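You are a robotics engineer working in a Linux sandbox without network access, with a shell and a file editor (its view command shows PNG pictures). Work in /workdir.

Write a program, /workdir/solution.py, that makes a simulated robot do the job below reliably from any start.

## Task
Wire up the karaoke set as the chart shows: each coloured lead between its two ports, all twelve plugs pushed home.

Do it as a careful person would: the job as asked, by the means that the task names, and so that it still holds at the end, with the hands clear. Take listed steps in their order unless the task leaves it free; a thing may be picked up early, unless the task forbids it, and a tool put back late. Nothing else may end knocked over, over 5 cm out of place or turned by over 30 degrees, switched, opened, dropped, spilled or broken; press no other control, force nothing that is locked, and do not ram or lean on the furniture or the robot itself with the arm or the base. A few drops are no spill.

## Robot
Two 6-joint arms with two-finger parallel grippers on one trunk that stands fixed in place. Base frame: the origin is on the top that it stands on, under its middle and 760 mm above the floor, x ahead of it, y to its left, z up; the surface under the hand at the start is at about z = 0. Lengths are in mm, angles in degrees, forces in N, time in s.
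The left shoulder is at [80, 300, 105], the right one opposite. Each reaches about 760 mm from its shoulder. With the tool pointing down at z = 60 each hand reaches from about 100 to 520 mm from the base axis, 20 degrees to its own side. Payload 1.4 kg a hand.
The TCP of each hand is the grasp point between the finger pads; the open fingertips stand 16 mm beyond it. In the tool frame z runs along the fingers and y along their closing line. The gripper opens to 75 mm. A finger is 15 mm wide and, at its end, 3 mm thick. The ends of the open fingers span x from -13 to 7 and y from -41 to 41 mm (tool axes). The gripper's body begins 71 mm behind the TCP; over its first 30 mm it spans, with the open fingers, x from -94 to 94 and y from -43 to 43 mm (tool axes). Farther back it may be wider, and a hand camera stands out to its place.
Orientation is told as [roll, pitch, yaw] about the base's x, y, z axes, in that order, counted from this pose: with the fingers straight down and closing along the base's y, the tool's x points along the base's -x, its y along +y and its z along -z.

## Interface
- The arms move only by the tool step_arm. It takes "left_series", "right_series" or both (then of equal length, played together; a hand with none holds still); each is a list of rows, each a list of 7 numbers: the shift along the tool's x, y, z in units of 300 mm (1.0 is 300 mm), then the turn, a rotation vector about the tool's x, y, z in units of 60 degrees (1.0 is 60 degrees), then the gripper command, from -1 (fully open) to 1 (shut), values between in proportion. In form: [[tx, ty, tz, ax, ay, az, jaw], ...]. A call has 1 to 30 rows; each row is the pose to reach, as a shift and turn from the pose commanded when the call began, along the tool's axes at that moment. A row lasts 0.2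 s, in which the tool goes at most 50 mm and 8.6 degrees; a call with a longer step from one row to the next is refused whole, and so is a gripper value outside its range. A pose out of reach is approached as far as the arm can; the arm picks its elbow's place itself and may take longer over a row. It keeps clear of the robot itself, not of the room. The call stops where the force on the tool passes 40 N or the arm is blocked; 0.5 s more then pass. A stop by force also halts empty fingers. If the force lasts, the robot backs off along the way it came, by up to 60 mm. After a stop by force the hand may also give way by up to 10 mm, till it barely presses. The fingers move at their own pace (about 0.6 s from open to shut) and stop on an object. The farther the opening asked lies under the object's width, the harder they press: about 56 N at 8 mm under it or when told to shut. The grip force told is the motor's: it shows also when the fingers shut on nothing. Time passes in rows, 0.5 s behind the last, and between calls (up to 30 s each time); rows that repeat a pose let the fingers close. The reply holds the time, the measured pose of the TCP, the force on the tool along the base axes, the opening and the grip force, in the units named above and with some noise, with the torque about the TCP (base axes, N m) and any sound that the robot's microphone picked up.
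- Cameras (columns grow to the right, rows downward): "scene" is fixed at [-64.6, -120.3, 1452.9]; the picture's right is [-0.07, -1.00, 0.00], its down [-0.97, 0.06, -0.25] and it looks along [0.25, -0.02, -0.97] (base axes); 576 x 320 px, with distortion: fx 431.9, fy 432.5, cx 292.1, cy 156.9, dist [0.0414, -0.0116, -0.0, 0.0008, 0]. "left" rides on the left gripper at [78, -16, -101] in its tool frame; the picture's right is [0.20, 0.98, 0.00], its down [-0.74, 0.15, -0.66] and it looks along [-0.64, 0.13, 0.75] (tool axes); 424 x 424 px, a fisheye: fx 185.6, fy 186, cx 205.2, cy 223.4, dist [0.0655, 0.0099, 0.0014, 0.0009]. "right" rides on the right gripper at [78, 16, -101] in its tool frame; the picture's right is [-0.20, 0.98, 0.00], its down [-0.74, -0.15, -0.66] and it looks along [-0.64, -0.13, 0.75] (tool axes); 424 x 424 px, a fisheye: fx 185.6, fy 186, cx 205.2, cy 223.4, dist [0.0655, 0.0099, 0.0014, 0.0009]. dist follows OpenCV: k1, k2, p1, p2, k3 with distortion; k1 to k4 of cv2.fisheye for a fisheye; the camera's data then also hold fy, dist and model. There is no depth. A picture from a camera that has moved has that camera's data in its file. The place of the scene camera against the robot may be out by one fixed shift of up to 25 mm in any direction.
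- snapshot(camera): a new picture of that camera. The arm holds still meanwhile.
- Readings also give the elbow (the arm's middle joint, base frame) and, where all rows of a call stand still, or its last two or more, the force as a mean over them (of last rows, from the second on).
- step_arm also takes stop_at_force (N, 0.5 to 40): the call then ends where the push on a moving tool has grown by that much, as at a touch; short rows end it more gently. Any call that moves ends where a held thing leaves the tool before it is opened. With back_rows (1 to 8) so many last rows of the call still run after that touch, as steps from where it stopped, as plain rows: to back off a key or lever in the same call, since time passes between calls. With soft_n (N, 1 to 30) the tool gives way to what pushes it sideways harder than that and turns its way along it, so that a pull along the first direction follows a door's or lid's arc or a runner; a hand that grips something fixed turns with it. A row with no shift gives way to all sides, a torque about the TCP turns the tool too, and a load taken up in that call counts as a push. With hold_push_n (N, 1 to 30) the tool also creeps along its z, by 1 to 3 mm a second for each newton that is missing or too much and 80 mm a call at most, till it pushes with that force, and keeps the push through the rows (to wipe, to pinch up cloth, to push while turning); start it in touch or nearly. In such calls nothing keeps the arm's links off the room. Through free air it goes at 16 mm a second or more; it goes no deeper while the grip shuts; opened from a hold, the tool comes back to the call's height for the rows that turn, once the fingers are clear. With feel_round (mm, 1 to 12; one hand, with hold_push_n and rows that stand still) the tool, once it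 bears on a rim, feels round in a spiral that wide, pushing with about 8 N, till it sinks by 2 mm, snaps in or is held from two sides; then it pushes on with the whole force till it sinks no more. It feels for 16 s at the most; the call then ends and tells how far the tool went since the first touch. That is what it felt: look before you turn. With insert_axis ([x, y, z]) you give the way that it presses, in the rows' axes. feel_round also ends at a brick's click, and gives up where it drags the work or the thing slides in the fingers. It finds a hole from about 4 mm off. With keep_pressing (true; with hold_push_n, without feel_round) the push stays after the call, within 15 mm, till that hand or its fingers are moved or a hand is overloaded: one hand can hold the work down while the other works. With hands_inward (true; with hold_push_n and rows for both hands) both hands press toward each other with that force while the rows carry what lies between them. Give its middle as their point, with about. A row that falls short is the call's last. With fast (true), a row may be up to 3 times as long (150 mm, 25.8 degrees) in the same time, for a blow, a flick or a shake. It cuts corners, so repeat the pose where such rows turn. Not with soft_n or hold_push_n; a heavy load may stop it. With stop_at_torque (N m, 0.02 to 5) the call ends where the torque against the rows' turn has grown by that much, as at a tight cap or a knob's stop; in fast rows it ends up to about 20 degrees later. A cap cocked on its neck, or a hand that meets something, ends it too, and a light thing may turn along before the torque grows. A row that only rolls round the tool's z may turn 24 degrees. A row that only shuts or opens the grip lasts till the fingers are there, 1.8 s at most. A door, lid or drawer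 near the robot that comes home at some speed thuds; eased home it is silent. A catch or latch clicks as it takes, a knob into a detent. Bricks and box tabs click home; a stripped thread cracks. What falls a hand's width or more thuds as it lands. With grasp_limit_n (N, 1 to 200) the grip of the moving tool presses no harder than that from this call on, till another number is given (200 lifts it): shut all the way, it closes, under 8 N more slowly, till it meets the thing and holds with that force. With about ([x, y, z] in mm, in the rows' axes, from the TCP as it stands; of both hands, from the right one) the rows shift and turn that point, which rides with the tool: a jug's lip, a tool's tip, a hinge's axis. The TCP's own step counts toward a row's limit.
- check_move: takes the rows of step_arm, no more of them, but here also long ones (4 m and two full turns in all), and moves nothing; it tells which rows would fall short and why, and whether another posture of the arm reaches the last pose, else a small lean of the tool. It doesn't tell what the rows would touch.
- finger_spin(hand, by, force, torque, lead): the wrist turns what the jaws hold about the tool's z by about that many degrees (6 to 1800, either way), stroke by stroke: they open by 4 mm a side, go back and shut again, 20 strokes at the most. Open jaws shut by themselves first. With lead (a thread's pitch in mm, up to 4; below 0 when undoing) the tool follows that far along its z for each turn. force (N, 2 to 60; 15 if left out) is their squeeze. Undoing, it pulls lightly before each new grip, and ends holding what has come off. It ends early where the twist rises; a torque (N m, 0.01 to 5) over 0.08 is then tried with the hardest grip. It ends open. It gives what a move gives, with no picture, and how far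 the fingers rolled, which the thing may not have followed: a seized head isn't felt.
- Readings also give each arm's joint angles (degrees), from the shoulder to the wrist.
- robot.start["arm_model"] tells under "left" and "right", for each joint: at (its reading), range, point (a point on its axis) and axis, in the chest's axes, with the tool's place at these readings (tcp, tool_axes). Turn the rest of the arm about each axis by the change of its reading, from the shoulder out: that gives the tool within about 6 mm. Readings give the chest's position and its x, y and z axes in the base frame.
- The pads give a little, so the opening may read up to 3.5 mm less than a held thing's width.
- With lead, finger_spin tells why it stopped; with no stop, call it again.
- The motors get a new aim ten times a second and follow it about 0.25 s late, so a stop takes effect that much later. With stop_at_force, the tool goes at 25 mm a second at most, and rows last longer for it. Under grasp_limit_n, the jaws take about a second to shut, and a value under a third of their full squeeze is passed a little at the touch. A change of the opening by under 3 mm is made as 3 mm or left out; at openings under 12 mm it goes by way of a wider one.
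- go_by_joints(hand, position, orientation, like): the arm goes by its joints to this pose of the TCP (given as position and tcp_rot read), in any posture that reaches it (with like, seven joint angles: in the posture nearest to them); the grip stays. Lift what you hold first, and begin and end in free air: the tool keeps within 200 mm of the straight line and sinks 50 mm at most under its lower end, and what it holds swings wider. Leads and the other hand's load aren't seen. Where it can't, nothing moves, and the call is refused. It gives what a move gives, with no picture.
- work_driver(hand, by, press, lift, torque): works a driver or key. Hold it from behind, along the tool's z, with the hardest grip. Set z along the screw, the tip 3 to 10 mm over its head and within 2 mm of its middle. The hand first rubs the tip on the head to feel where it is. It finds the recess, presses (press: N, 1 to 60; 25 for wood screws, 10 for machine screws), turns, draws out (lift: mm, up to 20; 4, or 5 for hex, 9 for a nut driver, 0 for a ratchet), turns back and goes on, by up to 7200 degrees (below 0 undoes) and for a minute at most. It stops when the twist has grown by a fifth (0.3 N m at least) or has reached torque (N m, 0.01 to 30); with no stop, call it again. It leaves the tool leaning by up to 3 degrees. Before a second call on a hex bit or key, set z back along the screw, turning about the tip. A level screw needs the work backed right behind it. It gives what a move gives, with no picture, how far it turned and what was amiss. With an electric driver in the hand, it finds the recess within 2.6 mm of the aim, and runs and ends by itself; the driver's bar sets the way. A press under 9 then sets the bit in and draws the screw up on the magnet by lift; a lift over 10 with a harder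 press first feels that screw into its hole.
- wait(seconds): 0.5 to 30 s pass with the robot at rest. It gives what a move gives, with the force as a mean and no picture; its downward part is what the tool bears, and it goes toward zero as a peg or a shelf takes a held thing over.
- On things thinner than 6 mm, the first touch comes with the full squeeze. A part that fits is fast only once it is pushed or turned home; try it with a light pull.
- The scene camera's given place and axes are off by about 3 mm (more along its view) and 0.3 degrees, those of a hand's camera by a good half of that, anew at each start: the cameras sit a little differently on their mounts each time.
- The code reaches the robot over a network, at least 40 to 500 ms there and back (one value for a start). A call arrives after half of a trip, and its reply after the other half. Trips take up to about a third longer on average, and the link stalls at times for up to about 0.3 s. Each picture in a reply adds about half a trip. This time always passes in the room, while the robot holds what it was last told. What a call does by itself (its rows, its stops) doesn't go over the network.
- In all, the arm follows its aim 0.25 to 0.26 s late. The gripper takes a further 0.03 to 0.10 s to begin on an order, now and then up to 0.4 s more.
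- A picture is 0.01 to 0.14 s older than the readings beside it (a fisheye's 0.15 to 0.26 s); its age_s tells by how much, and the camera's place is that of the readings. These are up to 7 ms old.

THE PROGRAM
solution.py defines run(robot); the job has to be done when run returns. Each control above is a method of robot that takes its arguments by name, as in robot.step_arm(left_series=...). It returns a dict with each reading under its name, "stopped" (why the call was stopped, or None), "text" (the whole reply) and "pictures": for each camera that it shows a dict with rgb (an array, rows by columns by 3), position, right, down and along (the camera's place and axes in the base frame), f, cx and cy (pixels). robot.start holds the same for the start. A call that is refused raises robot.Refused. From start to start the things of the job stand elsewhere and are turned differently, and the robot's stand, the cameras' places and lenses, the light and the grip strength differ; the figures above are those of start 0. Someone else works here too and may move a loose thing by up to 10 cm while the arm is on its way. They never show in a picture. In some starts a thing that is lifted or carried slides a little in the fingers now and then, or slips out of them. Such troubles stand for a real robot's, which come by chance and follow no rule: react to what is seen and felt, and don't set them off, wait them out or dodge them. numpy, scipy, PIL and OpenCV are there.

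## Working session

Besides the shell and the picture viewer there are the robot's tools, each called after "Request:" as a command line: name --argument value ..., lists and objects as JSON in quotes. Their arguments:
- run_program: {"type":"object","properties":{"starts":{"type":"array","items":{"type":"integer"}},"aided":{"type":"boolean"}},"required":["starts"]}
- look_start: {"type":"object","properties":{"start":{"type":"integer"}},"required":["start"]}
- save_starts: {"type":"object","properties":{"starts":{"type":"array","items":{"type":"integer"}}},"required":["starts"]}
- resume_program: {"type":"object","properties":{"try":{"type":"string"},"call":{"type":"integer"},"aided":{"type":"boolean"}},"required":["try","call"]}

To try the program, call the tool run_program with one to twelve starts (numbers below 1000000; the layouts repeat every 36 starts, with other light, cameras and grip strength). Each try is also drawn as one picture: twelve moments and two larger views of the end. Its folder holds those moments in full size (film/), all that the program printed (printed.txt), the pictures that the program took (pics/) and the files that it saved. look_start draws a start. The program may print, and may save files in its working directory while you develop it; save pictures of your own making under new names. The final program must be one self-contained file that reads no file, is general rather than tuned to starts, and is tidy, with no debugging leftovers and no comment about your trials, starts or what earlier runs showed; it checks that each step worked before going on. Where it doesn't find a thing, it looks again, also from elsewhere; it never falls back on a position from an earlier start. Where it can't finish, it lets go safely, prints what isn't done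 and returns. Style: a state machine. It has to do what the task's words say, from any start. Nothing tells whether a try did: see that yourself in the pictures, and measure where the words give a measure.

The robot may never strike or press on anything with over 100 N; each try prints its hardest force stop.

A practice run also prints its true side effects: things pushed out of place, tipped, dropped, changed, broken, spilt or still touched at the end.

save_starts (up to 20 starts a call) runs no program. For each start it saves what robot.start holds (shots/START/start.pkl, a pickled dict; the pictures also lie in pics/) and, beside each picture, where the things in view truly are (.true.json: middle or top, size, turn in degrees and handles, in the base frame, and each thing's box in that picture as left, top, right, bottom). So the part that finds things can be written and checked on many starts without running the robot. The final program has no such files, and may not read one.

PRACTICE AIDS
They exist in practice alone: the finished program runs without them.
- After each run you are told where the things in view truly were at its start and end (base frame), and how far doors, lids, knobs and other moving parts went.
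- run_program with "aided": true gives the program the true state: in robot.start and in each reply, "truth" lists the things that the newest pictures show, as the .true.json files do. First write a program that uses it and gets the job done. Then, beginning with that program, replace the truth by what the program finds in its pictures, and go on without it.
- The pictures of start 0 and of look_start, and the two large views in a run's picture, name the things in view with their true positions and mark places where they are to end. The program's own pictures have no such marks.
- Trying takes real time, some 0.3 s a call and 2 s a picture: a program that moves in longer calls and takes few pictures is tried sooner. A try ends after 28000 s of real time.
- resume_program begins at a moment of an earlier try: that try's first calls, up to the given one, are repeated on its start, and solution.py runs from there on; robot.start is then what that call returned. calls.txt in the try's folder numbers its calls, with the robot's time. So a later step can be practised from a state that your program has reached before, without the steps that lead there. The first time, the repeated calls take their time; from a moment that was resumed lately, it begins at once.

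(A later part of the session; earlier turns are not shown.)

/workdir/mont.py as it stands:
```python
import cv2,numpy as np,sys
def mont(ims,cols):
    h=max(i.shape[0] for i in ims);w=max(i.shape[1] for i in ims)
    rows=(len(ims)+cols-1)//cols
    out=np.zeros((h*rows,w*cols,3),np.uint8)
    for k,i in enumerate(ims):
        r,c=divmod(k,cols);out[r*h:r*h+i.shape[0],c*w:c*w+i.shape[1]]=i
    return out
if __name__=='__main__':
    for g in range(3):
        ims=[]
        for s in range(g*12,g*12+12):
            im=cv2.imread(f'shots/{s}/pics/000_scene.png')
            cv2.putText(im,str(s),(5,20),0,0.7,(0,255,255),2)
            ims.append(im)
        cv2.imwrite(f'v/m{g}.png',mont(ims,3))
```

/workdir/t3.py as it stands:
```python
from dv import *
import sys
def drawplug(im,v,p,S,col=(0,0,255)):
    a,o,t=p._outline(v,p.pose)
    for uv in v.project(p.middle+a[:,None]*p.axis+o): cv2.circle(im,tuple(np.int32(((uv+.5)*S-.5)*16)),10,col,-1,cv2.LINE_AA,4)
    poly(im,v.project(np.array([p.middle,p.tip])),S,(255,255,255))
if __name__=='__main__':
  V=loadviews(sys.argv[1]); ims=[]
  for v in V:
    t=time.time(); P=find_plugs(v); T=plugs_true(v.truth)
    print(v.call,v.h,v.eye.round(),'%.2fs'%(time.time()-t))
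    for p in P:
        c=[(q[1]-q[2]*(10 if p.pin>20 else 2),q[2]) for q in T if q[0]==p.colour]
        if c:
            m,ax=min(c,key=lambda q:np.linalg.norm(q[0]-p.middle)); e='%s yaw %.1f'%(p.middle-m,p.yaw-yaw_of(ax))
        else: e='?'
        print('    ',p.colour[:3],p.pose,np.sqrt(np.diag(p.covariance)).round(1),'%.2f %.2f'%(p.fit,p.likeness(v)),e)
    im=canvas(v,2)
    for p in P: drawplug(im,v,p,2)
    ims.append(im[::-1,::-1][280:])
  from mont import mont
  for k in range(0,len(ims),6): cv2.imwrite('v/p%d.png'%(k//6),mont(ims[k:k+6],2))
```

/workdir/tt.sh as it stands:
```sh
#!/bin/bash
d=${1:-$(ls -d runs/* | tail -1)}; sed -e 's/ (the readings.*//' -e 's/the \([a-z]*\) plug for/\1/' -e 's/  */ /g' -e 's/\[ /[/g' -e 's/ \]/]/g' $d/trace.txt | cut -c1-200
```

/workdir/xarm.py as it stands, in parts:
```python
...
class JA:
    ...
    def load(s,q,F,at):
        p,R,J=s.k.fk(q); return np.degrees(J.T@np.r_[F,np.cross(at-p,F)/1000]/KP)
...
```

```bash
cd /workdir && cat q.py; echo ------; cat h3.py; ls -t v | head -10; python3 -c "
import json,glob
d=json.load(open('shots/10/pics/000_scene.true.json')); 
for t in list(d.values())[1]: print(t['name'],t['centre'],t.get('yaw'),t.get('size'))
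"
```

```text
from rv import *
R=Run('032')
j=R.state(1698); print(j.plug.pose,j.tilt,j.arm.side,j.in_the_way); a=j.arm
p,ax,_=a.as_read.forward(a.aim)
for i in list(range(1658,1664))+[1680,1697]:
    n,k,o=R.L[i]
    if n=='check_move':
        print(i,[ (p+ax@np.array(r[:3])*300).round() for r in k['left_series']][-1],o['text'][:330].replace('\n',' | '))
import collections
print(collections.Counter(('short' in o['text']) for n,k,o in R.L if n=='check_move'))
------
from t3 import *
from mont import mont
ims=[]
for run in ('022_start18',):
  V=loadviews(run); p=None
  for v in V:
    w=v.read[v.h+'_width']
    if w>20 or v.call>108: continue
    c='orange' if w>12 else 'purple'; yaw=yaw_of(-v.tool_axes[:,0]+v.tool_axes[:,2])
    if p is None or p.colour!=c: p=HeldPlug(Plug(c,[*(v.tool_position+16*heading(yaw)-10.5*UP),0,yaw]),v.tool_position,v.tool_axes)
    ok=p.track(v,5); T=[t for t in plugs_true(v.truth) if t[0]==c and np.linalg.norm(t[1]-v.tool_position)<40]
    if v.call%6<2: print(v.call,c,ok,'%.2f b%.2f'%(p.fit,p.bias),p.pose)
    if v.call in (13,16,24,40,78,81,85,93,107,60):
      S=7; v.shift(np.zeros(3),HAND_FRAME); im=canvas(v,S); drawplug(im,v,p,S); u=(v.project(p.middle)*S).astype(int)
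      ims.append(im[u[1]-150:u[1]+150,u[0]-150:u[0]+150][::-1,::-1])
cv2.imwrite('v/h.png',mont(ims[:20],5))
a.png
h.png
f1.png
f22.png
b.txt
a.txt
t18.txt
t25.txt
t9.txt
o1.png
blue lead [177.0, 106.0, 3.0] None None
blue plug [272.0, -118.0, 8.0] -92.0 [15.0, 15.0, 72.0]
blue plug [290.0, 322.0, 8.0] -92.0 [15.0, 15.0, 72.0]
yellow lead [206.0, 99.0, 3.0] None None
yellow plug [289.0, -81.0, 8.0] -92.0 [15.0, 15.0, 72.0]
yellow plug [300.0, 274.0, 8.0] -92.0 [15.0, 15.0, 72.0]
green lead [215.0, 108.0, 3.0] None None
green plug [282.0, -30.0, 8.0] -93.0 [15.0, 15.0, 72.0]
green plug [296.0, 239.0, 8.0] -93.0 [15.0, 15.0, 72.0]
purple lead [202.0, -382.0, 2.0] None None
purple plug [297.0, -267.0, 6.0] -104.0 [12.0, 12.0, 56.0]
purple plug [234.0, -530.0, 6.0] -104.0 [12.0, 12.0, 56.0]
red lead [175.0, -402.0, 2.0] None None
red plug [249.0, -220.0, 6.0] -87.0 [12.0, 12.0, 56.0]
red plug [267.0, -575.0, 6.0] -88.0 [12.0, 12.0, 56.0]
orange lead [164.0, -392.0, 3.0] None None
```

```bash
cd /workdir && python3 -c "
import json,glob
for s in range(36):
  B={}
  for f in glob.glob(f'shots/{s}/pics/*.true.json'):
    for t in list(json.load(open(f)).values())[1]:
      if 'plug' not in t['name'] and 'lead' not in t['name']: B[t['name']]=(t['centre'][:2],t.get('yaw'))
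  print(s,B)
" | cut -c1-330 | head -40; ls runs | grep 030; ls runs/030_start29; cat v/b.txt | head -20
```

```text
0 {}
1 {}
2 {}
3 {}
4 {}
5 {}
6 {}
7 {}
8 {}
9 {}
10 {}
11 {}
12 {}
13 {}
14 {}
15 {}
16 {}
17 {}
18 {}
19 {}
20 {}
21 {}
22 {}
23 {}
24 {}
25 {}
26 {}
27 {}
28 {}
29 {}
30 {}
31 {}
32 {}
33 {}
34 {}
35 {}
030_start1
030_start10
030_start16
030_start22
030_start26
030_start27
030_start29
030_start3
030_start30
030_start7
calls.txt
chains.pkl
film
film.png
log.pkl
obs2.pkl
pics
printed.txt
solution.py
030_start29 4:LEFT 4:MICS 6:MICS 8:MICS 10:MIXER 10:MICS 12:MIXER 12:LEFT 12:MICS 15:MIXER 15:RIGHT 17:MIXER 19:MIXER 19:MICS 21:MIXER 21:RIGHT 21:MICS 23:MIXER 23:MICS 25:RIGHT 25:MUSIC 27:RIGHT 27:MUSIC
  false 4 yellow [ 341.4   514.67   23.3    -7.32 -135.82] 0.53125
  false 10 yellow [288.39 297.41  -0.36  -0.92  -0.76] 0.9722222222222222
  false 12 green [357.   257.2    3.3   -1.24 -11.91] 0.9736842105263158
  false 17 red [ 280.29 -580.81    1.29   -1.66    0.91] 0.9444444444444444
  false 17 yellow [283.37 -57.48   0.42  -1.    -0.2 ] 1.0
  false 23 green [357.52 257.57   5.09   0.58 -13.54] 1.0
   1 12 mean [21.72  3.84 -3.89 -0.59 -0.17  0.97] sd [1.3  3.37 1.09 1.35 0.67 0.04] minfit 0.83
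   -1 17 mean [22.56  1.42 -3.5   0.48 -0.08  0.97] sd [1.11 2.43 1.17 0.47 0.89 0.04] minfit 0.83
030_start30 4:MICS 6:MICS 8:MICS 10:MICS 12:MIXER 12:LEFT 12:MICS 15:MIXER 15:RIGHT 15:MUSIC 17:MIXER 17:MUSIC 19:MIXER 19:LEFT 19:MICS 21:MIXER 21:MICS 23:MIXER 23:LEFT 23:MICS 25:RIGHT 25:MUSIC 27:RIGHT
   1 14 mean [ -9.8   10.83  -4.34 -10.95   0.26   0.96] sd [ 6.17  3.55  2.23 46.36  1.23  0.03] minfit 0.71
   -1 26 mean [  6.93   6.34  -3.65 -11.01  -0.45   0.97] sd [ 7.52  3.69  1.21 48.13  1.01  0.06] minfit 0.71
030_start3 4:MICS 6:MICS 8:MICS 12:MIXER 12:LEFT 12:MICS 15:MIXER 15:RIGHT 15:MUSIC 17:MIXER 17:MUSIC 19:MIXER 19:MICS 21:MIXER 21:MICS 23:MIXER 23:MICS 25:MUSIC
  false 6 yellow [ 313.86  509.04   20.49   -5.38 -132.23] 0.59375
  false 6 yellow [ 392.82  439.98    5.22    6.47 -120.75] 0.5217391304347826
  false 17 red [ 241.46 -614.98   -5.2    -5.05  -12.23] 0.9166666666666666
   1 14 mean [-10.67  -2.45  -4.07  -0.47   0.15   0.95] sd [1.53 4.65 1.88 1.98 1.09 0.04] minfit 0.72
   -1 24 mean [-13.43  -5.12  -6.38  -0.49  -0.19   0.92] sd [2.23 5.21 2.65 1.12 1.58 0.08] minfit 0.72
```

```bash
cd /workdir && ./tt.sh runs/032_start0 | grep -E "PICK|TROUBLE|MAKE|SEARCH|FINISH" | cut -c1-150 | tail -45
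```

```text
 131 PICK purple MUSIC L right tilt 46 [234.8 -543.6 4.8 -1.5 -6.5] spot None
 189 PICK red MUSIC R right tilt 46 [283.8 -582.2 5.3 -0.7 -0.4] spot None
 287 PICK orange RIGHT IN right tilt 46 [280.5 -622.5 6.4 -1.6 6.7] spot None
 381 TROUBLE the right arm was stopped: stopped in row 3 (right hand): the force on the tool passed its limit at 64 N
 405 TROUBLE the right arm was stopped: stopped in row 3 (right hand): the force on the tool passed its limit at 151 N
 469 TROUBLE the right arm was stopped: stopped in row 3 (right hand): the force on the tool passed its limit at 60 N
 535 PICK red MIXER MUSIC R right tilt 46 [283.3 -218.4 5.6 -0.6 -22.8] spot None
 595 PICK yellow MIXER MIC 1 right tilt 46 [266.5 -80.9 6.2 -2.6 2.2] spot None
 743 TROUBLE the right arm was stopped: stopped in row 3 (right hand): the force on the tool passed its limit at 59 N
 767 TROUBLE the right arm was stopped: stopped in row 3 (right hand): the force on the tool passed its limit at 111 N
 913 MAKE_ROOM blue MIXER OUT L right
 967 TROUBLE MIXER is not in sight
 968 MAKE_ROOM blue MIXER OUT L right
 972 TROUBLE MIXER is not in sight
 977 PICK green MIXER MIC 2 right tilt 46 [278.2 -33.3 6.8 -1.7 -1.4] spot None
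1121 PICK green MICS B left tilt 0 [284.6 221.9 7.1 -0.6 48.8] spot [270. 65.9]
1149 PICK yellow MICS A left tilt 0 [250.2 273.4 5.6 -3.6 12.5] spot [290. 213.4]
1167 PICK yellow MICS A left tilt 46 [286.7 216.3 5. -4.5 -25.7] spot None
1176 TROUBLE yellow MICS A does not show between the fingers
1204 PICK blue LEFT IN left tilt -15 [213.5 322.8 7.3 -0.1 3.5] spot [310. 298.8]
1214 TROUBLE the left arm was stopped: stopped in row 9 (left hand): the arm was blocked; the commanded pose is now the measured one
1217 TROUBLE the left arm was stopped: stopped in row 4 (left hand): the arm was blocked; the commanded pose is now the measured one
1219 SEARCH blue LEFT IN left
1276 PICK purple MIXER MUSIC L right tilt 0 [260.3 -222. 5.4 -0.8 -20.8] spot [310. -282.]
1299 PICK orange MIXER OUT R right tilt 0 [212.5 -181.8 7.5 0.2 23.7] spot [250. -145.8]
1317 PICK purple MIXER MUSIC L right tilt 46 [305.8 -280.8 5.3 -1.6 -41.5] spot None
1408 PICK orange MIXER OUT R right tilt 0 [253.3 -149.7 6.1 -1.8 21.9] spot [270. -197.7]
1426 PICK orange MIXER OUT R right tilt 46 [270.7 -199.7 6.5 -2.2 -1.5] spot None
1600 TROUBLE the right arm was stopped: stopped in row 3 (right hand): the force on the tool passed its limit at 66 N
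1620 PICK blue LEFT IN left tilt 46 [328.7 306.8 6.7 -1.4 -2.7] spot None
1629 TROUBLE blue LEFT IN does not show between the fingers
1639 PICK yellow MICS A left tilt 46 [292.5 219.5 6.3 -1.9 1.8] spot None
1648 TROUBLE yellow MICS A does not show between the fingers
1698 TROUBLE no free place for green MICS B
1703 PICK blue LEFT IN left tilt 46 [330.8 306.6 6.7 -1.5 -3.5] spot None
1718 TROUBLE lost sight of LEFT
1728 PICK yellow MICS A left tilt 46 [295.5 218.2 5.8 -3.6 1.] spot None
1737 TROUBLE yellow MICS A does not show between the fingers
1787 TROUBLE no free place for green MICS B
1794 PICK blue MIXER OUT L right tilt 42 [244.2 -116.6 6.1 -1.8 3.5] spot None
1906 TROUBLE the right arm was stopped: stopped in row 6 (right hand): the force on the tool passed its limit at 40 N
1938 TROUBLE the right arm was stopped: stopped in row 3 (right hand): the force on the tool passed its limit at 67 N
1970 TROUBLE the right arm was stopped: stopped in row 3 (right hand): the force on the tool passed its limit at 40 N
1971 TROUBLE the right arm was stopped: out of reach
1971 FINISH blue MIXER OUT L right
```

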